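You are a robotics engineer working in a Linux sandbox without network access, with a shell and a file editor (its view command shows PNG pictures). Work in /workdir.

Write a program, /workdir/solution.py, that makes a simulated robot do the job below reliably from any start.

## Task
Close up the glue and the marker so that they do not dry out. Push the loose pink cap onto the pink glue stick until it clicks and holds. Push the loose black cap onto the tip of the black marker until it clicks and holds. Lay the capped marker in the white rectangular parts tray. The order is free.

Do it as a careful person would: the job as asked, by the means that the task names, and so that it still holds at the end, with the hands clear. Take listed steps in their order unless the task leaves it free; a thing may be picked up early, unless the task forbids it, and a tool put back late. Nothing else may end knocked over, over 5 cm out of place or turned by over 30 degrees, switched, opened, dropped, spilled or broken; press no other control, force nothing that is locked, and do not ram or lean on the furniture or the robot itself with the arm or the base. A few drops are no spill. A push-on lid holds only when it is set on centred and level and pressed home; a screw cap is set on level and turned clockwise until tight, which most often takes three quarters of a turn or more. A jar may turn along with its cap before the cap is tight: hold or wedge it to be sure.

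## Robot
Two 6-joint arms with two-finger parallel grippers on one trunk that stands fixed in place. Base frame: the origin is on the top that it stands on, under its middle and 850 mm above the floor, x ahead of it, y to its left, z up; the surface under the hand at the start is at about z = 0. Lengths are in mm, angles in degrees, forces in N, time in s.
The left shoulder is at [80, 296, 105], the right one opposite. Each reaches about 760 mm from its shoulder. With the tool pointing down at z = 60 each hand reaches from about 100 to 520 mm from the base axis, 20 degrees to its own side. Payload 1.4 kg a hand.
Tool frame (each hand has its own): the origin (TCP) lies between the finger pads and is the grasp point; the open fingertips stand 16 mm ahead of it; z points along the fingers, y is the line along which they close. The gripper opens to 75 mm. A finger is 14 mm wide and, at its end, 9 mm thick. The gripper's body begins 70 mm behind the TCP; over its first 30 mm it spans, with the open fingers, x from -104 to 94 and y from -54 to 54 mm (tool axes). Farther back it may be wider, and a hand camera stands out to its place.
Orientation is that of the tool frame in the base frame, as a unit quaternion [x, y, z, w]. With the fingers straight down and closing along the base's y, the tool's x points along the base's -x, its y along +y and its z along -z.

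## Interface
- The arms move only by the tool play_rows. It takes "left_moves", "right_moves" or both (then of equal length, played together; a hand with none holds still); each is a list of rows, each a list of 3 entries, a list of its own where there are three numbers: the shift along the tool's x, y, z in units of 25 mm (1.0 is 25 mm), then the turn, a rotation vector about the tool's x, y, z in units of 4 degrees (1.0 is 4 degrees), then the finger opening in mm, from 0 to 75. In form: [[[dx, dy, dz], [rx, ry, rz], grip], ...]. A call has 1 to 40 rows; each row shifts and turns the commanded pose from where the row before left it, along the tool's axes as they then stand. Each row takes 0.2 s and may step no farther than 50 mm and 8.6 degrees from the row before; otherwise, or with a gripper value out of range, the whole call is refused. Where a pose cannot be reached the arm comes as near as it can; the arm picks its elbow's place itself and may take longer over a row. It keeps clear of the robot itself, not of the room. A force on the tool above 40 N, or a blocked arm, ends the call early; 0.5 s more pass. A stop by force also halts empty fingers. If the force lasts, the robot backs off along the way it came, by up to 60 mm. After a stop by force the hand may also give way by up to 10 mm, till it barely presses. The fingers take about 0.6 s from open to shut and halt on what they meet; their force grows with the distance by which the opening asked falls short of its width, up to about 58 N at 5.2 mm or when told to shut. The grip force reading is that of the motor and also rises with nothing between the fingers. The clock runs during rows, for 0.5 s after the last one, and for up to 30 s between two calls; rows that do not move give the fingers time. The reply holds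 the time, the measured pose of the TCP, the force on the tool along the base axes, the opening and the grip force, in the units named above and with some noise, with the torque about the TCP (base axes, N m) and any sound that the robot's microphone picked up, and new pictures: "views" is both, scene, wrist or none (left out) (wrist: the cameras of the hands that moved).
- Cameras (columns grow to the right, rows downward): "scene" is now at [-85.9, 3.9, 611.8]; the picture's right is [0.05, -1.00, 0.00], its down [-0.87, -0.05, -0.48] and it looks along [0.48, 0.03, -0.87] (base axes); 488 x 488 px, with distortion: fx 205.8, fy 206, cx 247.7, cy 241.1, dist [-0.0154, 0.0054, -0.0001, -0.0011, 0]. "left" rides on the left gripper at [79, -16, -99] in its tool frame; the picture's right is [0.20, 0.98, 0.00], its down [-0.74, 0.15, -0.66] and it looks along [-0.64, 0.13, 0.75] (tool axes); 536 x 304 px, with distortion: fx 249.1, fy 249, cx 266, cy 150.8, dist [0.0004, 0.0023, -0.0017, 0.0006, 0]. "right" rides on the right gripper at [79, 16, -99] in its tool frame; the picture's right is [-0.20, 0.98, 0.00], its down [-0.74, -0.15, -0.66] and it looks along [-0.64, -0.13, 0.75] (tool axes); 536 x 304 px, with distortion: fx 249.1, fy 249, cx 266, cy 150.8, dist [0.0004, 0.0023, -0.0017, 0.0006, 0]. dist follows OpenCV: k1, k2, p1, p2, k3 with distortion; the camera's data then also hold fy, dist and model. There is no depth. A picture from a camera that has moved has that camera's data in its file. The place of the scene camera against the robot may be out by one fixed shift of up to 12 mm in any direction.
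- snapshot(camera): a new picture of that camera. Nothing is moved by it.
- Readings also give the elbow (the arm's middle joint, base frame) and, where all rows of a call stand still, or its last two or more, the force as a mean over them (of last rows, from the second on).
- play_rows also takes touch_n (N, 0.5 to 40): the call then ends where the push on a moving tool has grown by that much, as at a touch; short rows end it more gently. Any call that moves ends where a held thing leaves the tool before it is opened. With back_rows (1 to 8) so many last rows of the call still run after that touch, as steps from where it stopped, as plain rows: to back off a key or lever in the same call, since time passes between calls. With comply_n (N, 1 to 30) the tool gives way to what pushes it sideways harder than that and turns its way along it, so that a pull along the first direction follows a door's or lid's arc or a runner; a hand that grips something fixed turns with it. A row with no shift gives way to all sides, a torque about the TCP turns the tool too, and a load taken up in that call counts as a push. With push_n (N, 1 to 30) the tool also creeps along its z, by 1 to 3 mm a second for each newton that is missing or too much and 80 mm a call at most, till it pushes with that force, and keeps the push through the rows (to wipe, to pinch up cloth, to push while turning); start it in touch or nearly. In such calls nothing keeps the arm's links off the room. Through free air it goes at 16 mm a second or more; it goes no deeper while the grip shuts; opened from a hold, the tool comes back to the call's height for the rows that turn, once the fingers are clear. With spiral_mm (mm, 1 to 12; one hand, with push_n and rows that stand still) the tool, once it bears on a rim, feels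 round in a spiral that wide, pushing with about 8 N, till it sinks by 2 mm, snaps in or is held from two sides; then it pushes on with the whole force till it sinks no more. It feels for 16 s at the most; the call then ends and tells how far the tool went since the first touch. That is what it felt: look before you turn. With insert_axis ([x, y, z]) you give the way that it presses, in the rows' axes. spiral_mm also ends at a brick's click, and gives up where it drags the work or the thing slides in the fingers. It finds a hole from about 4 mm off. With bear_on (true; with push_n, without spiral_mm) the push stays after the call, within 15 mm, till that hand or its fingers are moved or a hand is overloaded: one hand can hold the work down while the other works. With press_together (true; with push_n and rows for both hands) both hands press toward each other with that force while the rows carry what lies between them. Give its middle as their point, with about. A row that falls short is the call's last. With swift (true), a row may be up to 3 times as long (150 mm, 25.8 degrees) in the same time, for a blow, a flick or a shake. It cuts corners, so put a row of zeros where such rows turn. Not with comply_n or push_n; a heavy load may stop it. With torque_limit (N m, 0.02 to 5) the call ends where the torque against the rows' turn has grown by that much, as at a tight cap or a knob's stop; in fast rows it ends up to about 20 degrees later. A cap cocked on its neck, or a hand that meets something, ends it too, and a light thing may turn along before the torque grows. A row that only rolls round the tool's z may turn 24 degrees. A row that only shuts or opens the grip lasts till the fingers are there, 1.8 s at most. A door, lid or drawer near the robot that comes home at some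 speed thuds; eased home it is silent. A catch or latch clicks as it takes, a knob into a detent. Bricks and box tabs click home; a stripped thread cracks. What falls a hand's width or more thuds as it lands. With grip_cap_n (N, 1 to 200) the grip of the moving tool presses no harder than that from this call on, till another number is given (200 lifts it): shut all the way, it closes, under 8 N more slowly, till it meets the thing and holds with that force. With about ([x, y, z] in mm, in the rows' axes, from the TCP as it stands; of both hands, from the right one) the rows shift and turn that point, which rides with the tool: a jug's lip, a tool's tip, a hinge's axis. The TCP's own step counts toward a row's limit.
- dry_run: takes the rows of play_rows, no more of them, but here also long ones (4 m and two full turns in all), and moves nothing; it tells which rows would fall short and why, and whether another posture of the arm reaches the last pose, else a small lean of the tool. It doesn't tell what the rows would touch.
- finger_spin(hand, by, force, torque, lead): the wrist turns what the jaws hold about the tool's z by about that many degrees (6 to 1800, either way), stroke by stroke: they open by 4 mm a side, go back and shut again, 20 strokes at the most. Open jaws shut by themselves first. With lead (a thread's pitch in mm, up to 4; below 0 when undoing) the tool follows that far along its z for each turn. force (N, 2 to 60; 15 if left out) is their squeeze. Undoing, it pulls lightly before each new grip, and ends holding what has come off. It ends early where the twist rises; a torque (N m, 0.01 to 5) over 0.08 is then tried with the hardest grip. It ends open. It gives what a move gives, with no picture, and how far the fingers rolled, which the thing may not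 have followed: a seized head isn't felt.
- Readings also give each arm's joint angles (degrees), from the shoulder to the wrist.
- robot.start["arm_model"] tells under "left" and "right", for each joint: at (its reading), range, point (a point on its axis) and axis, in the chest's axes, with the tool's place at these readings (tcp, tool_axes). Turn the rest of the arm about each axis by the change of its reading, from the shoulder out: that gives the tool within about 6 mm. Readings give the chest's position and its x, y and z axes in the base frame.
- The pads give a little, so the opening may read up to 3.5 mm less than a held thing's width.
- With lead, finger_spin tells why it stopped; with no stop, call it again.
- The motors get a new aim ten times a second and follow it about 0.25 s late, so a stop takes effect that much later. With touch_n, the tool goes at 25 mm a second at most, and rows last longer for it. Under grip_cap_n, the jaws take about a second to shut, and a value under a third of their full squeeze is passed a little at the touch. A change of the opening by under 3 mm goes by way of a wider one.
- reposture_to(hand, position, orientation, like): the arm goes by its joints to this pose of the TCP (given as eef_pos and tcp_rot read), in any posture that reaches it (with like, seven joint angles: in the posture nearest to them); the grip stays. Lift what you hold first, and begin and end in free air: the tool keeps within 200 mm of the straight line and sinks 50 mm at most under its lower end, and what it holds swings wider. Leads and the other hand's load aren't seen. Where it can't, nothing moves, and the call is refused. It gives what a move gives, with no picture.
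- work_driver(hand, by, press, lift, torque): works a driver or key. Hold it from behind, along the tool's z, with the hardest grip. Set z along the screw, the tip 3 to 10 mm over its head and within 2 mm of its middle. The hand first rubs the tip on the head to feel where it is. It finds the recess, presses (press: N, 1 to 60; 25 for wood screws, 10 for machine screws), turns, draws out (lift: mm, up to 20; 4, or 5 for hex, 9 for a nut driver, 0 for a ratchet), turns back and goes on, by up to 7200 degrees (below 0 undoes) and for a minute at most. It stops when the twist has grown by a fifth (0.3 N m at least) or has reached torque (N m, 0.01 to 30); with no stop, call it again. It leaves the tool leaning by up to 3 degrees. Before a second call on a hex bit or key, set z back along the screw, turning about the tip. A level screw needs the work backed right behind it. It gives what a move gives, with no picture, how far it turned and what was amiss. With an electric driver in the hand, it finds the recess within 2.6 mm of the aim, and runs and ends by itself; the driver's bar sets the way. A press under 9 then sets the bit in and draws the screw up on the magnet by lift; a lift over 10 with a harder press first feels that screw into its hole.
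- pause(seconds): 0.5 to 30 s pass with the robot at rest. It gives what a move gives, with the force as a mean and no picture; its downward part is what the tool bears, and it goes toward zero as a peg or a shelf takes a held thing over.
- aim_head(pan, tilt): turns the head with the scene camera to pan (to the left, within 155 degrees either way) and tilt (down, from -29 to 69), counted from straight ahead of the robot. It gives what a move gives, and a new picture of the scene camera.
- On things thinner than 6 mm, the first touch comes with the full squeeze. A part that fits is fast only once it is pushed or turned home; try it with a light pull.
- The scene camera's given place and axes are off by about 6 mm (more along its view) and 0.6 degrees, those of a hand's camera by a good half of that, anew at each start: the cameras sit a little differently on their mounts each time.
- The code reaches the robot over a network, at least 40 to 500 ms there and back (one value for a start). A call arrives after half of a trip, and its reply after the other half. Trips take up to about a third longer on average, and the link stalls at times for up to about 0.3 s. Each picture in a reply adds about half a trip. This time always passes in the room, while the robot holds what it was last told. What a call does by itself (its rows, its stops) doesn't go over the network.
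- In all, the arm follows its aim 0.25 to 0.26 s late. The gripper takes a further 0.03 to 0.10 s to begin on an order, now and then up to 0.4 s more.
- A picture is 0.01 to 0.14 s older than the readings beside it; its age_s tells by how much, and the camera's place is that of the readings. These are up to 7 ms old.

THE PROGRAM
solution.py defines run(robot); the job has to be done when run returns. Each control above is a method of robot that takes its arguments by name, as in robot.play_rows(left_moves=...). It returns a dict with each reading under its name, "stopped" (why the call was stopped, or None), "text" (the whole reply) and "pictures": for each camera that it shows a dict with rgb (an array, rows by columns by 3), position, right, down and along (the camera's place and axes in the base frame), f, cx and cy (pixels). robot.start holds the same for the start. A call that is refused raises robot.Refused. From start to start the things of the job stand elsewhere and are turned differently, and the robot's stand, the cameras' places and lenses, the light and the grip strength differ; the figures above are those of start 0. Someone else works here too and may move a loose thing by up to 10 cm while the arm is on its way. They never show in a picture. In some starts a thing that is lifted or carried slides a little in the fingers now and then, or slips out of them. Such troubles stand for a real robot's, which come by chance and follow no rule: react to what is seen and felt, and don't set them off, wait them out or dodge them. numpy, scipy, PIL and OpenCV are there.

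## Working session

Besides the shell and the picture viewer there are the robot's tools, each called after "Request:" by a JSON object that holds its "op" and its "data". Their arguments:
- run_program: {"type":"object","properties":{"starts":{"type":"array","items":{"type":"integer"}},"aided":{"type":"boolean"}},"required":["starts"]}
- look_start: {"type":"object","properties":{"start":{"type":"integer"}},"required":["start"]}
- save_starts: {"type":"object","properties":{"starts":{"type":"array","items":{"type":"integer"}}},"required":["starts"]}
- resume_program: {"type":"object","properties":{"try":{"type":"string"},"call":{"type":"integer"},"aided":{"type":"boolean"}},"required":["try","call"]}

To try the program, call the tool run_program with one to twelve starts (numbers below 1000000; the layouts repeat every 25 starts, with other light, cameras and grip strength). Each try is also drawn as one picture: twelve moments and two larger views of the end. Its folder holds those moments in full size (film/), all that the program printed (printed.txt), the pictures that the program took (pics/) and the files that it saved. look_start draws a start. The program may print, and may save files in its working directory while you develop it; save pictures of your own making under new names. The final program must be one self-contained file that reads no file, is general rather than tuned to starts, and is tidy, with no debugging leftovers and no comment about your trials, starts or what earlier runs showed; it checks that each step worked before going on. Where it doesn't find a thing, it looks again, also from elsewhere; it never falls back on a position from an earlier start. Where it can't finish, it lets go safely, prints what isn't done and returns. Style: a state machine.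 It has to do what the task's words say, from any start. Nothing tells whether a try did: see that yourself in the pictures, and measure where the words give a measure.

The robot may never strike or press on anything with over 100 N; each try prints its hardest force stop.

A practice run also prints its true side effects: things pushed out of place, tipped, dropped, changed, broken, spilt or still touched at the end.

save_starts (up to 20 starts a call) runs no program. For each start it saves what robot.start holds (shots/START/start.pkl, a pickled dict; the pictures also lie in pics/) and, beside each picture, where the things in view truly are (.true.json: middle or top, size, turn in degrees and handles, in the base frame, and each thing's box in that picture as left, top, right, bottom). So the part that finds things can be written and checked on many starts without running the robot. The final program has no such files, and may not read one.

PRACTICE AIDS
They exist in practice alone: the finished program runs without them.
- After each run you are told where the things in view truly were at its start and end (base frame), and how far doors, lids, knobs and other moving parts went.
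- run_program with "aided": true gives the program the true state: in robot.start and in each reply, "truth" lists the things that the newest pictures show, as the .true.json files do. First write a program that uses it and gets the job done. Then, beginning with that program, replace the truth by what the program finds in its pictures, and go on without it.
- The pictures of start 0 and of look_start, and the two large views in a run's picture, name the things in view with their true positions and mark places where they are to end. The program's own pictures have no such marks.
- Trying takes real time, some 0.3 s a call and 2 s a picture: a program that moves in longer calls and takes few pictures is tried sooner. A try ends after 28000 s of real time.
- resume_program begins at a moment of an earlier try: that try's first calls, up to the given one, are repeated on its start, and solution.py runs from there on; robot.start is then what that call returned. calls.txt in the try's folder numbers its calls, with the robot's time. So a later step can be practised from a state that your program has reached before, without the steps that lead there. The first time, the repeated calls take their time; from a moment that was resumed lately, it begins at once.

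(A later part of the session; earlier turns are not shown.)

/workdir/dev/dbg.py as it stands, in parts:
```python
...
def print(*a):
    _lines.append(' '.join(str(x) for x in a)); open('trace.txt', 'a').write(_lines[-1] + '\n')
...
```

View /tmp/a.png

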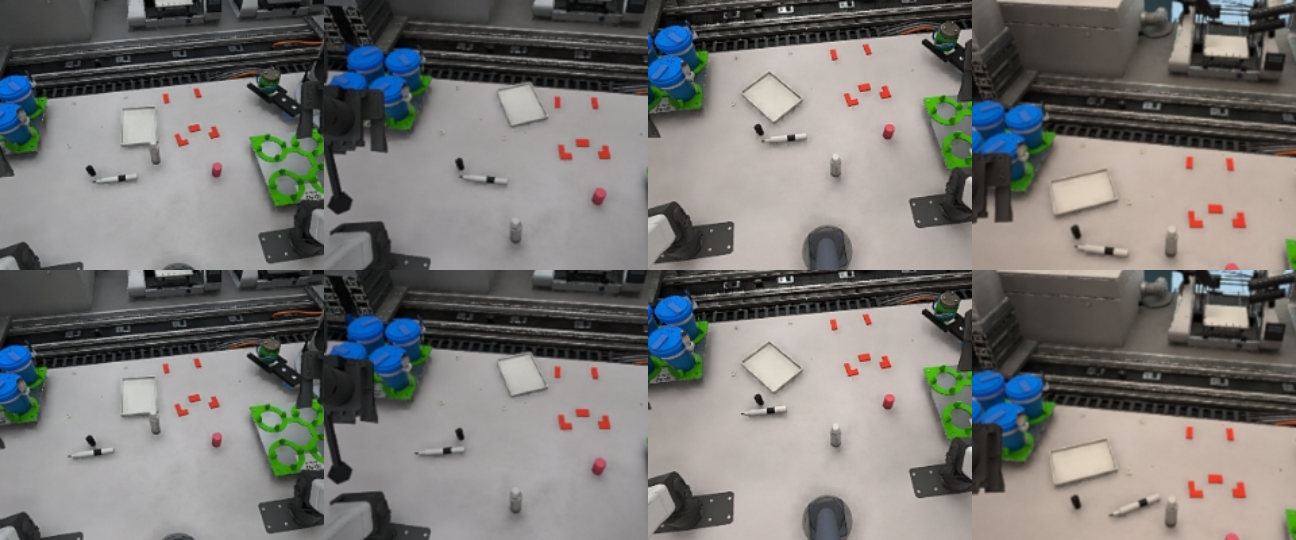

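Request:
{"op": "run_program", "data": {"starts": [1012,1013,1014,1015,1016,1017,1018,1019,1020,1021,1022,1023], "aided": false}}

```text
start 1012: the program ran to its end; ended at 290 s after 174 calls; force stops 0; side effects: none; picture: runs/041_start1012/film.png
truly, at the start (base frame, mm): glue stick middle [315.0, -115.0, 44.0], turned 44.0 degrees; marker middle [290.0, 129.0, 8.0], turned 0.0 degrees; piece tray top [506.0, 93.0, 4.0], turned 123.0 degrees; coffee spoon middle [445.0, 343.0, 93.0], turned -111.0 degrees; marker cap middle [320.0, 191.0, 18.0], turned -90.0 degrees; suction tool middle [525.0, -358.0, 60.0], turned -152.0 degrees; cup lid middle [457.0, 390.0, 120.0], turned -100.0 degrees; lid stopper middle [438.0, 398.0, 132.0], turned to 0.0 degrees (shut 0.0, open 80.0); stepped puzzle piece middle [411.0, -162.0, 3.0], turned -174.0 degrees; cup middle [452.0, 382.0, 76.0], turned -100.0 degrees; cup pallet middle [250.0, -355.0, 25.0], turned -90.0 degrees; puzzle tray middle [506.0, 93.0, 6.0], turned 123.0 degrees; lid stopper middle [555.0, 379.0, 132.0], turned to 0.0 degrees (shut 0.0, open 80.0); puzzle tile middle [435.0, -109.0, 3.0], turned -84.0 degrees; glue cap middle [270.0, -140.0, 19.0], turned -90.0 degrees; coffee spoon middle [596.0, 352.0, 93.0], turned -67.0 degrees
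truly, at the end (base frame, mm): glue stick middle [315.0, -115.0, 44.0], turned 44.0 degrees; marker middle [506.0, 83.0, 12.0], turned 4.0 degrees; piece tray top [506.0, 92.0, 4.0], turned 123.0 degrees; cup pallet middle [250.0, -355.0, 25.0], turned -90.0 degrees; lid stopper middle [438.0, 398.0, 132.0], turned to 0.0 degrees (shut 0.0, open 80.0); coffee spoon middle [445.0, 343.0, 93.0], turned -111.0 degrees; cup lid middle [457.0, 390.0, 120.0], turned -100.0 degrees; glue cap middle [315.0, -115.0, 85.0], turned -50.0 degrees; cup middle [452.0, 382.0, 76.0], turned -100.0 degrees; cup lid middle [451.0, 494.0, 120.0], turned 141.0 degrees; lid stopper middle [460.0, 513.0, 132.0], turned to 0.0 degrees (shut 0.0, open 80.0); stepped puzzle piece middle [411.0, -162.0, 3.0], turned -174.0 degrees; suction tool middle [525.0, -358.0, 60.0], turned -152.0 degrees; lid stopper middle [555.0, 379.0, 132.0], turned to 0.0 degrees (shut 0.0, open 80.0); cup pallet middle [510.0, 444.0, 26.0], turned -90.0 degrees; puzzle tile middle [435.0, -109.0, 3.0], turned -84.0 degrees
truly, parts that move: lid stopper turns from 0 (shut) to 80 (open) degrees: 0 at the start, 0 to 0 on the way, 0 at the end; lid stopper turns from 0 (shut) to 80 (open) degrees: 0 at the start, 0 to 0 on the way, 0 at the end; lid stopper turns from 0 (shut) to 80 (open) degrees: 0 at the start, 0 to 0 on the way, 0 at the end; lid stopper turns from 0 (shut) to 80 (open) degrees: 0 at the start, 0 to 0 on the way, 0 at the end

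start 1013: the program ran to its end; ended at 337 s after 174 calls; force stops 0; side effects: none; picture: runs/041_start1013/film.png
truly, at the start (base frame, mm): glue stick middle [283.0, -2.0, 44.0], turned -64.0 degrees; marker middle [290.0, 129.0, 8.0], turned 0.0 degrees; piece tray top [567.0, 112.0, 6.0], turned -13.0 degrees; coffee spoon middle [445.0, 343.0, 93.0], turned -111.0 degrees; marker cap middle [320.0, 191.0, 18.0], turned -90.0 degrees; suction tool middle [525.0, -358.0, 60.0], turned -152.0 degrees; cup lid middle [457.0, 390.0, 120.0], turned -100.0 degrees; lid stopper middle [438.0, 398.0, 132.0], turned to 0.0 degrees (shut 0.0, open 80.0); stepped puzzle piece middle [411.0, -162.0, 3.0], turned -174.0 degrees; cup middle [452.0, 382.0, 76.0], turned -100.0 degrees; cup pallet middle [250.0, -355.0, 25.0], turned -90.0 degrees; lid stopper middle [555.0, 379.0, 132.0], turned to 0.0 degrees (shut 0.0, open 80.0); puzzle tile middle [435.0, -109.0, 3.0], turned -84.0 degrees; glue cap middle [270.0, -140.0, 19.0], turned -90.0 degrees; puzzle tray middle [567.0, 112.0, 8.0], turned -13.0 degrees; coffee spoon middle [596.0, 352.0, 93.0], turned -67.0 degrees
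truly, at the end (base frame, mm): glue stick middle [284.0, -1.0, 44.0], turned -64.0 degrees; marker middle [572.0, 119.0, 14.0], turned -54.0 degrees; piece tray top [567.0, 112.0, 6.0], turned -12.0 degrees; cup pallet middle [250.0, -355.0, 25.0], turned -90.0 degrees; coffee spoon middle [445.0, 343.0, 93.0], turned -111.0 degrees; lid stopper middle [438.0, 398.0, 132.0], turned to 0.0 degrees (shut 0.0, open 80.0); cup lid middle [457.0, 390.0, 120.0], turned -100.0 degrees; cup middle [452.0, 382.0, 76.0], turned -100.0 degrees; cup lid middle [451.0, 494.0, 120.0], turned 141.0 degrees; lid stopper middle [460.0, 513.0, 132.0], turned to 0.0 degrees (shut 0.0, open 80.0); stepped puzzle piece middle [411.0, -162.0, 3.0], turned -174.0 degrees; suction tool middle [525.0, -358.0, 60.0], turned -152.0 degrees; lid stopper middle [555.0, 379.0, 132.0], turned to 0.0 degrees (shut 0.0, open 80.0); cup pallet middle [510.0, 444.0, 26.0], turned -90.0 degrees; glue cap middle [284.0, -1.0, 85.0], turned -15.0 degrees; cup lid middle [570.0, 393.0, 120.0], turned -54.0 degrees
truly, parts that move: lid stopper turns from 0 (shut) to 80 (open) degrees: 0 at the start, 0 to 0 on the way, 0 at the end; lid stopper turns from 0 (shut) to 80 (open) degrees: 0 at the start, 0 to 0 on the way, 0 at the end; lid stopper turns from 0 (shut) to 80 (open) degrees: 0 at the start, 0 to 0 on the way, 0 at the end; lid stopper turns from 0 (shut) to 80 (open) degrees: 0 at the start, 0 to 0 on the way, 0 at the end

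start 1014: the program ran to its end; ended at 469 s after 223 calls; force stops 1, the hardest at 40 N; side effects: none; picture: runs/041_start1014/film.png
truly, at the start (base frame, mm): glue stick middle [217.0, -98.0, 44.0], turned 171.0 degrees; marker middle [290.0, 79.0, 8.0], turned 0.0 degrees; piece tray top [570.0, 72.0, 6.0], turned -49.0 degrees; coffee spoon middle [445.0, 293.0, 93.0], turned -111.0 degrees; lid stopper middle [438.0, 348.0, 132.0], turned to 0.0 degrees (shut 0.0, open 80.0); cup lid middle [457.0, 340.0, 120.0], turned -100.0 degrees; cup middle [452.0, 332.0, 76.0], turned -100.0 degrees; stepped puzzle piece middle [411.0, -212.0, 3.0], turned -174.0 degrees; lid stopper middle [555.0, 329.0, 132.0], turned to 0.0 degrees (shut 0.0, open 80.0); cup lid middle [451.0, 444.0, 120.0], turned 141.0 degrees; cup middle [446.0, 452.0, 76.0], turned 141.0 degrees; cup lid middle [570.0, 343.0, 120.0], turned -54.0 degrees; lid stopper middle [460.0, 463.0, 132.0], turned to 0.0 degrees (shut 0.0, open 80.0); suction tool middle [525.0, -408.0, 60.0], turned -152.0 degrees; coffee spoon middle [416.0, 477.0, 93.0], turned 128.0 degrees; cup pallet middle [510.0, 394.0, 26.0], turned -90.0 degrees
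truly, at the end (base frame, mm): glue stick middle [218.0, -97.0, 44.0], turned 171.0 degrees; marker middle [571.0, 65.0, 14.0], turned 10.0 degrees; piece tray top [566.0, 69.0, 6.0], turned -49.0 degrees; cup pallet middle [250.0, -405.0, 25.0], turned -90.0 degrees; glue cap middle [218.0, -97.0, 85.0], turned -70.0 degrees; lid stopper middle [438.0, 348.0, 132.0], turned to 0.0 degrees (shut 0.0, open 80.0); coffee spoon middle [445.0, 293.0, 93.0], turned -111.0 degrees; cup lid middle [457.0, 340.0, 120.0], turned -100.0 degrees; cup middle [452.0, 332.0, 76.0], turned -100.0 degrees; stepped puzzle piece middle [411.0, -212.0, 3.0], turned -174.0 degrees; coffee spoon middle [416.0, 477.0, 93.0], turned 128.0 degrees; cup lid middle [451.0, 444.0, 120.0], turned 141.0 degrees; cup middle [446.0, 452.0, 76.0], turned 141.0 degrees; lid stopper middle [460.0, 463.0, 132.0], turned to 0.0 degrees (shut 0.0, open 80.0); puzzle tile middle [435.0, -159.0, 3.0], turned -84.0 degrees; L-shaped puzzle piece middle [399.0, -114.0, 3.0], turned -172.0 degrees
truly, parts that move: lid stopper turns from 0 (shut) to 80 (open) degrees: 0 at the start, 0 to 0 on the way, 0 at the end; lid stopper turns from 0 (shut) to 80 (open) degrees: 0 at the start, 0 to 0 on the way, 0 at the end; lid stopper turns from 0 (shut) to 80 (open) degrees: 0 at the start, 0 to 0 on the way, 0 at the end; lid stopper turns from 0 (shut) to 80 (open) degrees: 0 at the start, 0 to 0 on the way, 0 at the end
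SLIDE_ON: the hands are in each other's way
HAND_OVER: a move ended early (stopped in row 10 (right hand): the force on the tool passed its limit at 40 N (the readings are from after the stop) (hand on the other arm); the commanded pose is now the measured one)
SLIDE_ON: the hands are in each other's way

start 1015: the program ran to its end; ended at 800 s after 322 calls; force stops 0; side effects: none; picture: runs/041_start1015/film.png
truly, at the start (base frame, mm): glue stick middle [348.0, -103.0, 44.0], turned -15.0 degrees; marker middle [290.0, 129.0, 8.0], turned 0.0 degrees; piece tray top [517.0, 140.0, 4.0], turned 30.0 degrees; coffee spoon middle [445.0, 343.0, 93.0], turned -111.0 degrees; marker cap middle [320.0, 191.0, 18.0], turned -90.0 degrees; suction tool middle [525.0, -358.0, 60.0], turned -152.0 degrees; cup lid middle [457.0, 390.0, 120.0], turned -100.0 degrees; lid stopper middle [438.0, 398.0, 132.0], turned to 0.0 degrees (shut 0.0, open 80.0); stepped puzzle piece middle [411.0, -162.0, 3.0], turned -174.0 degrees; cup middle [452.0, 382.0, 76.0], turned -100.0 degrees; cup pallet middle [250.0, -355.0, 25.0], turned -90.0 degrees; puzzle tray middle [517.0, 140.0, 6.0], turned 30.0 degrees; lid stopper middle [555.0, 379.0, 132.0], turned to 0.0 degrees (shut 0.0, open 80.0); puzzle tile middle [435.0, -109.0, 3.0], turned -84.0 degrees; glue cap middle [270.0, -140.0, 19.0], turned -90.0 degrees; coffee spoon middle [596.0, 352.0, 93.0], turned -67.0 degrees
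truly, at the end (base frame, mm): glue stick middle [350.0, -101.0, 44.0], turned -15.0 degrees; marker middle [518.0, 134.0, 12.0], turned 90.0 degrees; piece tray top [517.0, 140.0, 4.0], turned 30.0 degrees; glue cap middle [350.0, -101.0, 85.0], turned -98.0 degrees; cup pallet middle [250.0, -355.0, 25.0], turned -90.0 degrees; stepped puzzle piece middle [411.0, -162.0, 3.0], turned -174.0 degrees; L-shaped puzzle piece middle [399.0, -64.0, 3.0], turned -172.0 degrees; puzzle tile middle [435.0, -109.0, 3.0], turned -84.0 degrees; coffee spoon middle [445.0, 343.0, 93.0], turned -111.0 degrees; marker cap middle [466.0, 135.0, 12.0], turned -90.0 degrees; lid stopper middle [438.0, 398.0, 132.0], turned to 0.0 degrees (shut 0.0, open 80.0); cup lid middle [457.0, 390.0, 120.0], turned -100.0 degrees; cup middle [452.0, 382.0, 76.0], turned -100.0 degrees; puzzle tray middle [517.0, 140.0, 6.0], turned 30.0 degrees; suction tool middle [525.0, -358.0, 60.0], turned -152.0 degrees; lid stopper middle [555.0, 379.0, 132.0], turned to 0.0 degrees (shut 0.0, open 80.0)
truly, parts that move: lid stopper turns from 0 (shut) to 80 (open) degrees: 0 at the start, 0 to 0 on the way, 0 at the end; lid stopper turns from 0 (shut) to 80 (open) degrees: 0 at the start, 0 to 0 on the way, 0 at the end; lid stopper turns from 0 (shut) to 80 (open) degrees: 0 at the start, 0 to 0 on the way, 0 at the end; lid stopper turns from 0 (shut) to 80 (open) degrees: 0 at the start, 0 to 0 on the way, 0 at the end
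PICK: a move ended early (stopped in row 7 (right hand): the held thing left the tool; the commanded pose is now the measured one)
RECOVER: the pink cap is not in the right hand
SLIDE_ON: the pink cap does not go on

start 1016: the program ran to its end; ended at 340 s after 194 calls; force stops 0; side effects: none; picture: runs/041_start1016/film.png
truly, at the start (base frame, mm): glue stick middle [167.0, -6.0, 44.0], turned 172.0 degrees; marker middle [290.0, 179.0, 8.0], turned 0.0 degrees; piece tray top [501.0, 246.0, 4.0], turned 61.0 degrees; coffee spoon middle [445.0, 393.0, 93.0], turned -111.0 degrees; suction tool middle [525.0, -308.0, 60.0], turned -152.0 degrees; marker cap middle [320.0, 241.0, 18.0], turned -90.0 degrees; cup lid middle [457.0, 440.0, 120.0], turned -100.0 degrees; lid stopper middle [438.0, 448.0, 132.0], turned to 0.0 degrees (shut 0.0, open 80.0); cup middle [452.0, 432.0, 76.0], turned -100.0 degrees; puzzle tray middle [501.0, 246.0, 6.0], turned 61.0 degrees; cup pallet middle [250.0, -305.0, 25.0], turned -90.0 degrees; lid stopper middle [555.0, 429.0, 132.0], turned to 0.0 degrees (shut 0.0, open 80.0); cup lid middle [570.0, 443.0, 120.0], turned -54.0 degrees; stepped puzzle piece middle [411.0, -112.0, 3.0], turned -174.0 degrees; cup pallet middle [510.0, 494.0, 26.0], turned -90.0 degrees; cup lid middle [451.0, 544.0, 120.0], turned 141.0 degrees
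truly, at the end (base frame, mm): glue stick middle [167.0, -5.0, 44.0], turned 172.0 degrees; marker middle [505.0, 240.0, 12.0], turned -1.0 degrees; piece tray top [501.0, 246.0, 4.0], turned 61.0 degrees; cup pallet middle [250.0, -305.0, 25.0], turned -90.0 degrees; coffee spoon middle [445.0, 393.0, 93.0], turned -111.0 degrees; lid stopper middle [438.0, 448.0, 132.0], turned to 0.0 degrees (shut 0.0, open 80.0); cup lid middle [457.0, 440.0, 120.0], turned -100.0 degrees; cup middle [452.0, 432.0, 76.0], turned -100.0 degrees; cup lid middle [451.0, 544.0, 120.0], turned 141.0 degrees; suction tool middle [525.0, -308.0, 60.0], turned -152.0 degrees; marker cap middle [507.0, 292.0, 11.0], turned 179.0 degrees; stepped puzzle piece middle [411.0, -112.0, 3.0], turned -174.0 degrees; puzzle tray middle [501.0, 246.0, 6.0], turned 61.0 degrees; glue cap middle [167.0, -5.0, 85.0], turned -46.0 degrees; lid stopper middle [555.0, 429.0, 132.0], turned to 0.0 degrees (shut 0.0, open 80.0); cup pallet middle [510.0, 494.0, 26.0], turned -90.0 degrees
truly, parts that move: lid stopper turns from 0 (shut) to 80 (open) degrees: 0 at the start, 0 to 0 on the way, 0 at the end; lid stopper turns from 0 (shut) to 80 (open) degrees: 0 at the start, 0 to 0 on the way, 0 at the end; lid stopper turns from 0 (shut) to 80 (open) degrees: 0 at the start, 0 to 0 on the way, 0 at the end; lid stopper turns from 0 (shut) to 80 (open) degrees: 0 at the start, 0 to 0 on the way, 0 at the end; lid stopper turns from 0 (shut) to 80 (open) degrees: 0 at the start, 0 to 0 on the way, 0 at the end

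start 1017: the program ran to its end; ended at 363 s after 177 calls; force stops 0; side effects: none; picture: runs/041_start1017/film.png
truly, at the start (base frame, mm): glue stick middle [345.0, 61.0, 44.0], turned -18.0 degrees; marker middle [290.0, 129.0, 8.0], turned 0.0 degrees; piece tray top [452.0, 220.0, 6.0], turned -33.0 degrees; coffee spoon middle [445.0, 343.0, 93.0], turned -111.0 degrees; marker cap middle [320.0, 191.0, 18.0], turned -90.0 degrees; suction tool middle [525.0, -358.0, 60.0], turned -152.0 degrees; puzzle tray middle [452.0, 220.0, 8.0], turned -33.0 degrees; stepped puzzle piece middle [411.0, -162.0, 3.0], turned -174.0 degrees; cup lid middle [457.0, 390.0, 120.0], turned -100.0 degrees; lid stopper middle [438.0, 398.0, 132.0], turned to 0.0 degrees (shut 0.0, open 80.0); cup pallet middle [250.0, -355.0, 25.0], turned -90.0 degrees; cup middle [452.0, 382.0, 76.0], turned -100.0 degrees; puzzle tile middle [435.0, -109.0, 3.0], turned -84.0 degrees; glue cap middle [270.0, -140.0, 19.0], turned -90.0 degrees; lid stopper middle [555.0, 379.0, 132.0], turned to 0.0 degrees (shut 0.0, open 80.0); coffee spoon middle [596.0, 352.0, 93.0], turned -67.0 degrees
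truly, at the end (base frame, mm): glue stick middle [346.0, 62.0, 44.0], turned -18.0 degrees; marker middle [462.0, 219.0, 15.0], turned 94.0 degrees; piece tray top [452.0, 220.0, 6.0], turned -33.0 degrees; cup pallet middle [250.0, -355.0, 25.0], turned -90.0 degrees; lid stopper middle [438.0, 398.0, 132.0], turned to 0.0 degrees (shut 0.0, open 80.0); coffee spoon middle [445.0, 343.0, 93.0], turned -111.0 degrees; cup lid middle [457.0, 390.0, 120.0], turned -100.0 degrees; cup middle [452.0, 382.0, 76.0], turned -100.0 degrees; marker cap middle [409.0, 220.0, 17.0], turned -16.0 degrees; cup lid middle [451.0, 494.0, 120.0], turned 141.0 degrees; stepped puzzle piece middle [411.0, -162.0, 3.0], turned -174.0 degrees; lid stopper middle [460.0, 513.0, 132.0], turned to 0.0 degrees (shut 0.0, open 80.0); glue cap middle [346.0, 62.0, 85.0], turned -3.0 degrees; puzzle tray middle [452.0, 220.0, 8.0], turned -33.0 degrees; suction tool middle [525.0, -358.0, 60.0], turned -152.0 degrees; lid stopper middle [555.0, 379.0, 132.0], turned to 0.0 degrees (shut 0.0, open 80.0)
truly, parts that move: lid stopper turns from 0 (shut) to 80 (open) degrees: 0 at the start, 0 to 0 on the way, 0 at the end; lid stopper turns from 0 (shut) to 80 (open) degrees: 0 at the start, 0 to 0 on the way, 0 at the end; lid stopper turns from 0 (shut) to 80 (open) degrees: 0 at the start, 0 to 0 on the way, 0 at the end; lid stopper turns from 0 (shut) to 80 (open) degrees: 0 at the start, 0 to 0 on the way, 0 at the end

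start 1018: the program ran to its end; ended at 377 s after 241 calls; force stops 0; side effects: none; picture: runs/041_start1018/film.png
truly, at the start (base frame, mm): glue stick middle [202.0, -58.0, 44.0], turned -109.0 degrees; marker middle [290.0, 129.0, 8.0], turned 0.0 degrees; piece tray top [557.0, 170.0, 6.0], turned 81.0 degrees; coffee spoon middle [445.0, 343.0, 93.0], turned -111.0 degrees; marker cap middle [320.0, 191.0, 18.0], turned -90.0 degrees; suction tool middle [525.0, -358.0, 60.0], turned -152.0 degrees; cup lid middle [457.0, 390.0, 120.0], turned -100.0 degrees; stepped puzzle piece middle [411.0, -162.0, 3.0], turned -174.0 degrees; lid stopper middle [438.0, 398.0, 132.0], turned to 0.0 degrees (shut 0.0, open 80.0); cup pallet middle [250.0, -355.0, 25.0], turned -90.0 degrees; cup middle [452.0, 382.0, 76.0], turned -100.0 degrees; puzzle tray middle [557.0, 170.0, 8.0], turned 81.0 degrees; glue cap middle [270.0, -140.0, 19.0], turned -90.0 degrees; puzzle tile middle [435.0, -109.0, 3.0], turned -84.0 degrees; lid stopper middle [555.0, 379.0, 132.0], turned to 0.0 degrees (shut 0.0, open 80.0); coffee spoon middle [596.0, 352.0, 93.0], turned -67.0 degrees
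truly, at the end (base frame, mm): glue stick middle [203.0, -57.0, 44.0], turned -109.0 degrees; marker middle [554.0, 163.0, 12.0], turned 19.0 degrees; piece tray top [554.0, 170.0, 4.0], turned 82.0 degrees; cup pallet middle [250.0, -355.0, 25.0], turned -90.0 degrees; lid stopper middle [438.0, 398.0, 132.0], turned to 0.0 degrees (shut 0.0, open 80.0); coffee spoon middle [445.0, 343.0, 93.0], turned -111.0 degrees; cup lid middle [457.0, 390.0, 120.0], turned -100.0 degrees; cup middle [452.0, 382.0, 76.0], turned -100.0 degrees; cup lid middle [451.0, 494.0, 120.0], turned 141.0 degrees; glue cap middle [203.0, -57.0, 85.0], turned -57.0 degrees; lid stopper middle [460.0, 513.0, 132.0], turned to 0.0 degrees (shut 0.0, open 80.0); stepped puzzle piece middle [411.0, -162.0, 3.0], turned -174.0 degrees; suction tool middle [525.0, -358.0, 60.0], turned -152.0 degrees; lid stopper middle [555.0, 379.0, 132.0], turned to 0.0 degrees (shut 0.0, open 80.0); cup pallet middle [510.0, 444.0, 26.0], turned -90.0 degrees; cup lid middle [570.0, 393.0, 120.0], turned -54.0 degrees
truly, parts that move: lid stopper turns from 0 (shut) to 80 (open) degrees: 0 at the start, 0 to 0 on the way, 0 at the end; lid stopper turns from 0 (shut) to 80 (open) degrees: 0 at the start, 0 to 0 on the way, 0 at the end; lid stopper turns from 0 (shut) to 80 (open) degrees: 0 at the start, 0 to 0 on the way, 0 at the end; lid stopper turns from 0 (shut) to 80 (open) degrees: 0 at the start, 0 to 0 on the way, 0 at the end

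start 1019: the program ran to its end; ended at 359 s after 174 calls; force stops 0; side effects: none; picture: runs/041_start1019/film.png
truly, at the start (base frame, mm): glue stick middle [309.0, -183.0, 44.0], turned 3.0 degrees; marker middle [290.0, 129.0, 8.0], turned 0.0 degrees; piece tray top [407.0, 51.0, 6.0], turned -138.0 degrees; coffee spoon middle [445.0, 343.0, 93.0], turned -111.0 degrees; marker cap middle [320.0, 191.0, 18.0], turned -90.0 degrees; suction tool middle [525.0, -358.0, 60.0], turned -152.0 degrees; cup lid middle [457.0, 390.0, 120.0], turned -100.0 degrees; stepped puzzle piece middle [411.0, -162.0, 3.0], turned -174.0 degrees; lid stopper middle [438.0, 398.0, 132.0], turned to 0.0 degrees (shut 0.0, open 80.0); cup pallet middle [250.0, -355.0, 25.0], turned -90.0 degrees; cup middle [452.0, 382.0, 76.0], turned -100.0 degrees; puzzle tray middle [407.0, 51.0, 8.0], turned -138.0 degrees; lid stopper middle [555.0, 379.0, 132.0], turned to 0.0 degrees (shut 0.0, open 80.0); puzzle tile middle [435.0, -109.0, 3.0], turned -84.0 degrees; glue cap middle [270.0, -140.0, 19.0], turned -90.0 degrees; coffee spoon middle [596.0, 352.0, 93.0], turned -67.0 degrees
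truly, at the end (base frame, mm): glue stick middle [310.0, -182.0, 44.0], turned 3.0 degrees; marker middle [409.0, 39.0, 14.0], turned -25.0 degrees; piece tray top [407.0, 51.0, 6.0], turned -138.0 degrees; cup pallet middle [250.0, -355.0, 25.0], turned -90.0 degrees; glue cap middle [310.0, -182.0, 85.0], turned 4.0 degrees; coffee spoon middle [445.0, 343.0, 93.0], turned -111.0 degrees; lid stopper middle [438.0, 398.0, 132.0], turned to 0.0 degrees (shut 0.0, open 80.0); cup lid middle [457.0, 390.0, 120.0], turned -100.0 degrees; cup middle [452.0, 382.0, 76.0], turned -100.0 degrees; cup lid middle [451.0, 494.0, 120.0], turned 141.0 degrees; lid stopper middle [460.0, 513.0, 132.0], turned to 0.0 degrees (shut 0.0, open 80.0); stepped puzzle piece middle [411.0, -162.0, 3.0], turned -174.0 degrees; suction tool middle [525.0, -358.0, 60.0], turned -152.0 degrees; lid stopper middle [555.0, 379.0, 132.0], turned to 0.0 degrees (shut 0.0, open 80.0); cup pallet middle [510.0, 444.0, 26.0], turned -90.0 degrees; cup lid middle [570.0, 393.0, 120.0], turned -54.0 degrees
truly, parts that move: lid stopper turns from 0 (shut) to 80 (open) degrees: 0 at the start, 0 to 0 on the way, 0 at the end; lid stopper turns from 0 (shut) to 80 (open) degrees: 0 at the start, 0 to 0 on the way, 0 at the end; lid stopper turns from 0 (shut) to 80 (open) degrees: 0 at the start, 0 to 0 on the way, 0 at the end; lid stopper turns from 0 (shut) to 80 (open) degrees: 0 at the start, 0 to 0 on the way, 0 at the end
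PICK: the marker is not where it was expected

start 1020: the program ran to its end; ended at 366 s after 182 calls; force stops 0; side effects: none; picture: runs/041_start1020/film.png
truly, at the start (base frame, mm): glue stick middle [279.0, -244.0, 44.0], turned -14.0 degrees; marker middle [290.0, 79.0, 8.0], turned 0.0 degrees; piece tray top [539.0, 11.0, 4.0], turned 80.0 degrees; coffee spoon middle [445.0, 293.0, 93.0], turned -111.0 degrees; lid stopper middle [438.0, 348.0, 132.0], turned to 0.0 degrees (shut 0.0, open 80.0); cup lid middle [457.0, 340.0, 120.0], turned -100.0 degrees; cup middle [452.0, 332.0, 76.0], turned -100.0 degrees; stepped puzzle piece middle [411.0, -212.0, 3.0], turned -174.0 degrees; cup lid middle [451.0, 444.0, 120.0], turned 141.0 degrees; lid stopper middle [555.0, 329.0, 132.0], turned to 0.0 degrees (shut 0.0, open 80.0); cup middle [446.0, 452.0, 76.0], turned 141.0 degrees; lid stopper middle [460.0, 463.0, 132.0], turned to 0.0 degrees (shut 0.0, open 80.0); cup lid middle [570.0, 343.0, 120.0], turned -54.0 degrees; suction tool middle [525.0, -408.0, 60.0], turned -152.0 degrees; coffee spoon middle [416.0, 477.0, 93.0], turned 128.0 degrees; cup pallet middle [510.0, 394.0, 26.0], turned -90.0 degrees
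truly, at the end (base frame, mm): glue stick middle [280.0, -244.0, 44.0], turned -14.0 degrees; marker middle [529.0, 13.0, 12.0], turned -37.0 degrees; piece tray top [540.0, 10.0, 4.0], turned 81.0 degrees; glue cap middle [280.0, -244.0, 85.0], turned 19.0 degrees; cup pallet middle [250.0, -405.0, 25.0], turned -90.0 degrees; lid stopper middle [438.0, 348.0, 132.0], turned to 0.0 degrees (shut 0.0, open 80.0); coffee spoon middle [445.0, 293.0, 93.0], turned -111.0 degrees; cup lid middle [457.0, 340.0, 120.0], turned -100.0 degrees; cup middle [452.0, 332.0, 76.0], turned -100.0 degrees; cup lid middle [451.0, 444.0, 120.0], turned 141.0 degrees; lid stopper middle [460.0, 463.0, 132.0], turned to 0.0 degrees (shut 0.0, open 80.0); stepped puzzle piece middle [411.0, -212.0, 3.0], turned -174.0 degrees; cup middle [446.0, 452.0, 76.0], turned 141.0 degrees; puzzle tile middle [435.0, -159.0, 3.0], turned -84.0 degrees; suction tool middle [525.0, -408.0, 60.0], turned -152.0 degrees; L-shaped puzzle piece middle [399.0, -114.0, 3.0], turned -172.0 degrees
truly, parts that move: lid stopper turns from 0 (shut) to 80 (open) degrees: 0 at the start, 0 to 0 on the way, 0 at the end; lid stopper turns from 0 (shut) to 80 (open) degrees: 0 at the start, 0 to 0 on the way, 0 at the end; lid stopper turns from 0 (shut) to 80 (open) degrees: 0 at the start, 0 to 0 on the way, 0 at the end; lid stopper turns from 0 (shut) to 80 (open) degrees: 0 at the start, 0 to 0 on the way, 0 at the end
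LAY: a move ended early (out of reach)

start 1021: the program ran to its end; ended at 460 s after 203 calls; force stops 0; side effects: none; picture: runs/041_start1021/film.png
truly, at the start (base frame, mm): glue stick middle [238.0, 4.0, 44.0], turned -104.0 degrees; marker middle [290.0, 129.0, 8.0], turned 0.0 degrees; piece tray top [488.0, 0.0, 4.0], turned 98.0 degrees; coffee spoon middle [445.0, 343.0, 93.0], turned -111.0 degrees; marker cap middle [320.0, 191.0, 18.0], turned -90.0 degrees; suction tool middle [525.0, -358.0, 60.0], turned -152.0 degrees; cup lid middle [457.0, 390.0, 120.0], turned -100.0 degrees; stepped puzzle piece middle [411.0, -162.0, 3.0], turned -174.0 degrees; lid stopper middle [438.0, 398.0, 132.0], turned to 0.0 degrees (shut 0.0, open 80.0); cup pallet middle [250.0, -355.0, 25.0], turned -90.0 degrees; cup middle [452.0, 382.0, 76.0], turned -100.0 degrees; puzzle tile middle [435.0, -109.0, 3.0], turned -84.0 degrees; glue cap middle [270.0, -140.0, 19.0], turned -90.0 degrees; lid stopper middle [555.0, 379.0, 132.0], turned to 0.0 degrees (shut 0.0, open 80.0); cup lid middle [570.0, 393.0, 120.0], turned -54.0 degrees; cup middle [573.0, 384.0, 76.0], turned -54.0 degrees
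truly, at the end (base frame, mm): glue stick middle [237.0, 3.0, 44.0], turned -104.0 degrees; marker middle [483.0, -5.0, 12.0], turned 159.0 degrees; piece tray top [488.0, 0.0, 4.0], turned 98.0 degrees; cup pallet middle [250.0, -355.0, 25.0], turned -90.0 degrees; lid stopper middle [438.0, 398.0, 132.0], turned to 0.0 degrees (shut 0.0, open 80.0); coffee spoon middle [445.0, 343.0, 93.0], turned -111.0 degrees; cup lid middle [457.0, 390.0, 120.0], turned -100.0 degrees; cup middle [452.0, 382.0, 76.0], turned -100.0 degrees; cup lid middle [451.0, 494.0, 120.0], turned 141.0 degrees; lid stopper middle [460.0, 513.0, 132.0], turned to 0.0 degrees (shut 0.0, open 80.0); stepped puzzle piece middle [411.0, -162.0, 3.0], turned -174.0 degrees; suction tool middle [525.0, -358.0, 60.0], turned -152.0 degrees; glue cap middle [237.0, 3.0, 85.0], turned -46.0 degrees; lid stopper middle [555.0, 379.0, 132.0], turned to 0.0 degrees (shut 0.0, open 80.0); cup pallet middle [510.0, 444.0, 26.0], turned -90.0 degrees; cup lid middle [570.0, 393.0, 120.0], turned -54.0 degrees
truly, parts that move: lid stopper turns from 0 (shut) to 80 (open) degrees: 0 at the start, 0 to 0 on the way, 0 at the end; lid stopper turns from 0 (shut) to 80 (open) degrees: 0 at the start, 0 to 0 on the way, 0 at the end; lid stopper turns from 0 (shut) to 80 (open) degrees: 0 at the start, 0 to 0 on the way, 0 at the end; lid stopper turns from 0 (shut) to 80 (open) degrees: 0 at the start, 0 to 0 on the way, 0 at the end
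PICK: the marker is not where it was expected
SLIDE_ON: the hands are in each other's way

start 1022: the program ran to its end; ended at 354 s after 186 calls; force stops 0; side effects: none; picture: runs/041_start1022/film.png
truly, at the start (base frame, mm): glue stick middle [188.0, -102.0, 44.0], turned -154.0 degrees; marker middle [290.0, 129.0, 8.0], turned 0.0 degrees; piece tray top [572.0, 156.0, 6.0], turned -17.0 degrees; coffee spoon middle [445.0, 343.0, 93.0], turned -111.0 degrees; marker cap middle [320.0, 191.0, 18.0], turned -90.0 degrees; suction tool middle [525.0, -358.0, 60.0], turned -152.0 degrees; stepped puzzle piece middle [411.0, -162.0, 3.0], turned -174.0 degrees; cup lid middle [457.0, 390.0, 120.0], turned -100.0 degrees; lid stopper middle [438.0, 398.0, 132.0], turned to 0.0 degrees (shut 0.0, open 80.0); cup pallet middle [250.0, -355.0, 25.0], turned -90.0 degrees; cup middle [452.0, 382.0, 76.0], turned -100.0 degrees; puzzle tile middle [435.0, -109.0, 3.0], turned -84.0 degrees; glue cap middle [270.0, -140.0, 19.0], turned -90.0 degrees; lid stopper middle [555.0, 379.0, 132.0], turned to 0.0 degrees (shut 0.0, open 80.0); puzzle tray middle [572.0, 156.0, 8.0], turned -17.0 degrees; coffee spoon middle [596.0, 352.0, 93.0], turned -67.0 degrees
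truly, at the end (base frame, mm): glue stick middle [188.0, -104.0, 44.0], turned -154.0 degrees; marker middle [580.0, 152.0, 14.0], turned 42.0 degrees; piece tray top [572.0, 155.0, 6.0], turned -17.0 degrees; cup pallet middle [250.0, -355.0, 25.0], turned -90.0 degrees; coffee spoon middle [445.0, 343.0, 93.0], turned -111.0 degrees; lid stopper middle [438.0, 398.0, 132.0], turned to 0.0 degrees (shut 0.0, open 80.0); glue cap middle [188.0, -104.0, 85.0], turned -104.0 degrees; cup lid middle [457.0, 390.0, 120.0], turned -100.0 degrees; cup middle [452.0, 382.0, 76.0], turned -100.0 degrees; cup lid middle [451.0, 494.0, 120.0], turned 141.0 degrees; lid stopper middle [460.0, 513.0, 132.0], turned to 0.0 degrees (shut 0.0, open 80.0); stepped puzzle piece middle [411.0, -162.0, 3.0], turned -174.0 degrees; suction tool middle [525.0, -358.0, 60.0], turned -152.0 degrees; lid stopper middle [555.0, 379.0, 132.0], turned to 0.0 degrees (shut 0.0, open 80.0); cup pallet middle [510.0, 444.0, 26.0], turned -90.0 degrees; cup lid middle [570.0, 393.0, 120.0], turned -54.0 degrees
truly, parts that move: lid stopper turns from 0 (shut) to 80 (open) degrees: 0 at the start, 0 to 0 on the way, 0 at the end; lid stopper turns from 0 (shut) to 80 (open) degrees: 0 at the start, 0 to 0 on the way, 0 at the end; lid stopper turns from 0 (shut) to 80 (open) degrees: 0 at the start, 0 to 0 on the way, 0 at the end; lid stopper turns from 0 (shut) to 80 (open) degrees: 0 at the start, 0 to 0 on the way, 0 at the end

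start 1023: the program ran to its end; ended at 399 s after 186 calls; force stops 0; side effects: none; picture: runs/041_start1023/film.png
truly, at the start (base frame, mm): glue stick middle [340.0, -129.0, 44.0], turned -68.0 degrees; marker middle [290.0, 129.0, 8.0], turned 0.0 degrees; piece tray top [546.0, 95.0, 6.0], turned -76.0 degrees; coffee spoon middle [445.0, 343.0, 93.0], turned -111.0 degrees; marker cap middle [320.0, 191.0, 18.0], turned -90.0 degrees; suction tool middle [525.0, -358.0, 60.0], turned -152.0 degrees; cup lid middle [457.0, 390.0, 120.0], turned -100.0 degrees; lid stopper middle [438.0, 398.0, 132.0], turned to 0.0 degrees (shut 0.0, open 80.0); stepped puzzle piece middle [411.0, -162.0, 3.0], turned -174.0 degrees; cup middle [452.0, 382.0, 76.0], turned -100.0 degrees; cup pallet middle [250.0, -355.0, 25.0], turned -90.0 degrees; lid stopper middle [555.0, 379.0, 132.0], turned to 0.0 degrees (shut 0.0, open 80.0); glue cap middle [270.0, -140.0, 19.0], turned -90.0 degrees; puzzle tile middle [435.0, -109.0, 3.0], turned -84.0 degrees; puzzle tray middle [546.0, 95.0, 8.0], turned -76.0 degrees; coffee spoon middle [596.0, 352.0, 93.0], turned -67.0 degrees
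truly, at the end (base frame, mm): glue stick middle [340.0, -128.0, 44.0], turned -68.0 degrees; marker middle [548.0, 103.0, 12.0], turned 167.0 degrees; piece tray top [543.0, 95.0, 4.0], turned -76.0 degrees; cup pallet middle [250.0, -355.0, 25.0], turned -90.0 degrees; lid stopper middle [438.0, 398.0, 132.0], turned to 0.0 degrees (shut 0.0, open 80.0); coffee spoon middle [445.0, 343.0, 93.0], turned -111.0 degrees; cup lid middle [457.0, 390.0, 120.0], turned -100.0 degrees; glue cap middle [340.0, -128.0, 85.0], turned -30.0 degrees; cup middle [452.0, 382.0, 76.0], turned -100.0 degrees; cup lid middle [451.0, 494.0, 120.0], turned 141.0 degrees; lid stopper middle [460.0, 513.0, 132.0], turned to 0.0 degrees (shut 0.0, open 80.0); stepped puzzle piece middle [411.0, -162.0, 3.0], turned -174.0 degrees; suction tool middle [525.0, -358.0, 60.0], turned -152.0 degrees; lid stopper middle [555.0, 379.0, 132.0], turned to 0.0 degrees (shut 0.0, open 80.0); cup pallet middle [510.0, 444.0, 26.0], turned -90.0 degrees; cup lid middle [570.0, 393.0, 120.0], turned -54.0 degrees
truly, parts that move: lid stopper turns from 0 (shut) to 80 (open) degrees: 0 at the start, 0 to 0 on the way, 0 at the end; lid stopper turns from 0 (shut) to 80 (open) degrees: 0 at the start, 0 to 0 on the way, 0 at the end; lid stopper turns from 0 (shut) to 80 (open) degrees: 0 at the start, 0 to 0 on the way, 0 at the end; lid stopper turns from 0 (shut) to 80 (open) degrees: 0 at the start, 0 to 0 on the way, 0 at the end
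PICK: the marker is not where it was expected
```

```bash
cd /workdir; cp -r src bak/src_041; cp solution.py bak/solution_041.py; ls runs/041_start1014/pics | grep png | sed 's/.png//' | tr '\n' ' '; echo; awk '{printf "%s %s %s; ", $1,$2,substr($4,1,1)}' runs/041_start1014/calls.txt; ls runs/041_start1014/film
```

```text
000_left 000_right 000_scene 002_left 003_right 005_left 006_right 009_scene 012_left 016_left 019_left 025_left 029_right 032_right 037_right 041_right 045_right 051_right 056_left 057_right 061_left 062_right 067_left 068_right 074_scene 078_left 079_right 083_left 084_right 088_left 089_right 094_left 095_right 101_left 102_right 110_left 111_right 113_left 114_right 116_left 117_right 119_left 120_right 123_left 124_right 129_left 130_right 136_left 137_right 144_scene 147_left 150_left 160_left 164_right 167_right 171_right 174_right 179_right 183_left 184_right 189_left 190_right 194_scene 198_left 199_right 203_left 204_right 207_left 208_right 209_left 210_right 217_left 218_right 222_left 223_right 225_left 226_right 234_left 235_right 240_left 241_right 247_left 248_right 254_scene 
1 2.2 p; 2 2.3 s; 3 2.5 s; 4 3.9 p; 5 4.0 s; 6 4.2 s; 7 6.9 p; 8 7.2 s; 9 28.0 p; 10 28.1 s; 11 32.3 p; 12 33.1 p; 13 33.2 s; 14 35.3 p; 15 36.2 p; 16 36.3 s; 17 37.6 p; 18 38.5 p; 19 39.5 p; 20 41.5 p; 21 41.6 s; 22 52.9 p; 23 57.6 p; 24 57.7 s; 25 59.5 p; 26 59.6 s; 27 61.1 p; 28 61.9 p; 29 62.7 p; 30 63.6 p; 31 63.7 s; 32 64.8 p; 33 65.6 p; 34 65.7 s; 35 66.8 p; 36 67.6 p; 37 68.4 p; 38 68.5 s; 39 69.6 p; 40 70.5 p; 41 71.5 p; 42 73.3 p; 43 73.4 s; 44 88.5 p; 45 97.9 p; 46 98.0 s; 47 98.2 s; 48 107.3 p; 49 108.1 p; 50 108.2 s; 51 108.4 s; 52 115.4 p; 53 116.2 p; 54 117.1 p; 55 117.2 s; 56 117.4 s; 57 124.2 p; 58 130.7 p; 59 137.0 p; 60 137.1 s; 61 160.8 p; 62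 167.0 p; 63 167.1 s; 64 167.3 s; 65 174.9 p; 66 175.8 p; 67 175.9 s; 68 176.1 s; 69 181.2 p; 70 182.0 p; 71 182.8 p; 72 183.0 s; 73 183.2 s; 74 185.4 p; 75 186.2 p; 76 187.0 p; 77 187.1 s; 78 187.3 s; 79 189.5 p; 80 190.4 p; 81 191.2 p; 82 192.0 p; 83 192.8 p; 84 193.0 s; 85 193.1 s; 86 195.1 p; 87 196.0 p; 88 196.8 p; 89 197.7 p; 90 198.5 p; 91 199.3 p; 92 199.4 s; 93 199.6 s; 94 201.8 p; 95 201.9 s; 96 202.1 s; 97 203.9 p; 98 204.0 s; 99 204.2 s; 100 206.1 p; 101 206.2 s; 102 206.4 s; 103 208.3 p; 104 208.4 s; 105 208.6 s; 106 210.3 p; 107 211.2 p; 108 212.0 p; 109 212.8 p; 110 212.9 s; 111 213.1 s; 112 215.8 p; 113 217.4 p; 114 219.1 p; 115 220.7 p; 116 220.8 s; 117 221.0 s; 118 223.1 p; 119 224.5 p; 120 228.5 p; 121 234.0 p; 122 239.5 p; 123 239.6 s; 124 261.8 p; 125 261.9 s; 126 265.8 p; 127 266.6 p; 128 266.8 s; 129 268.7 p; 130 269.5 p; 131 270.4 p; 132 271.2 p; 133 272.0 p; 134 273.0 p; 135 275.1 p; 136 276.7 p; 137 276.8 s; 138 291.8 p; 139 300.0 p; 140 300.2 s; 141 302.0 p; 142 302.8 p; 143 302.9 s; 144 304.4 p; 145 305.2 p; 146 306.1 p; 147 306.2 s; 148 307.2 p; 149 307.4 s; 150 308.6 p; 151 309.4 p; 152 310.6 p; 153 312.4 p; 154 312.6 s; 155 330.5 p; 156 340.0 p; 157 340.2 s; 158 340.4 s; 159 347.7 p; 160 348.9 p; 161 349.9 p; 162 350.0 s; 163 350.2 s; 164 352.6 p; 165 359.3 p; 166 367.2 p; 167 367.4 s; 168 391.9 p; 169 396.9 p; 170 397.1 s; 171 397.2 s; 172 416.1 p; 173 417.0 p; 174 417.1 s; 175 417.3 s; 176 419.5 p; 177 420.3 p; 178 420.4 s; 179 420.6 s; 180 421.9 s; 181 422.1 s; 182 424.0 p; 183 424.8 p; 184 425.7 p; 185 426.5 p; 186 427.3 p; 187 428.1 p; 188 428.2 s; 189 428.4 s; 190 430.6 p; 191 431.7 p; 192 432.5 p; 193 432.6 s; 194 432.8 s; 195 434.4 p; 196 434.5 s; 197 434.7 s; 198 436.4 p; 199 437.3 p; 200 438.1 p; 201 438.9 p; 202 439.8 p; 203 440.6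 p; 204 440.7 s; 205 440.9 s; 206 442.7 p; 207 443.6 p; 208 444.4 p; 209 445.2 p; 210 445.3 s; 211 445.5 s; 212 448.3 p; 213 449.9 p; 214 451.6 p; 215 453.3 p; 216 455.0 p; 217 455.1 s; 218 455.2 s; 219 457.1 p; 220 458.5 p; 221 463.7 p; 222 468.6 p; 223 468.7 s; 00_0s.png
01_28s.png
02_60s.png
03_89s.png
04_115s.png
05_161s.png
06_196s.png
07_240s.png
08_292s.png
09_349s.png
10_439s.png
11_469s.png
```

View /workdir/runs/041_start1014/film.png

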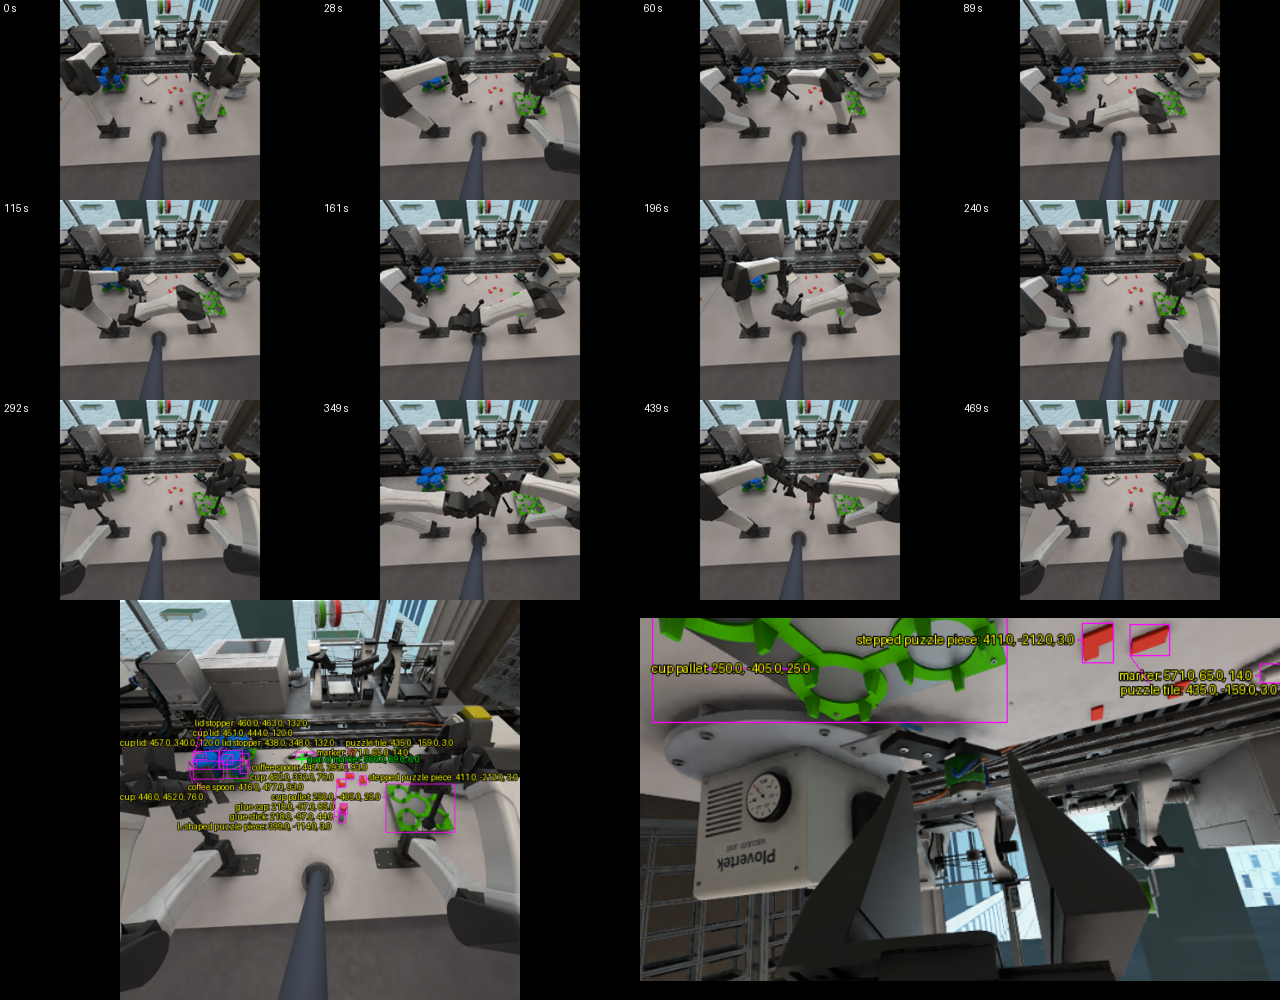

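```bash
cd /workdir; cat > solution.py <<'E'
import pickle
def run(robot):
    r = {k: v for k, v in robot.start.items() if k not in ('pictures', 'truth')}
    pickle.dump(r, open('r.pkl', 'wb'))
    print(r['text'][:900])
    for c in ('scene', 'left', 'right'): robot.snapshot(camera=c)
E
```

```text
(no output)
```

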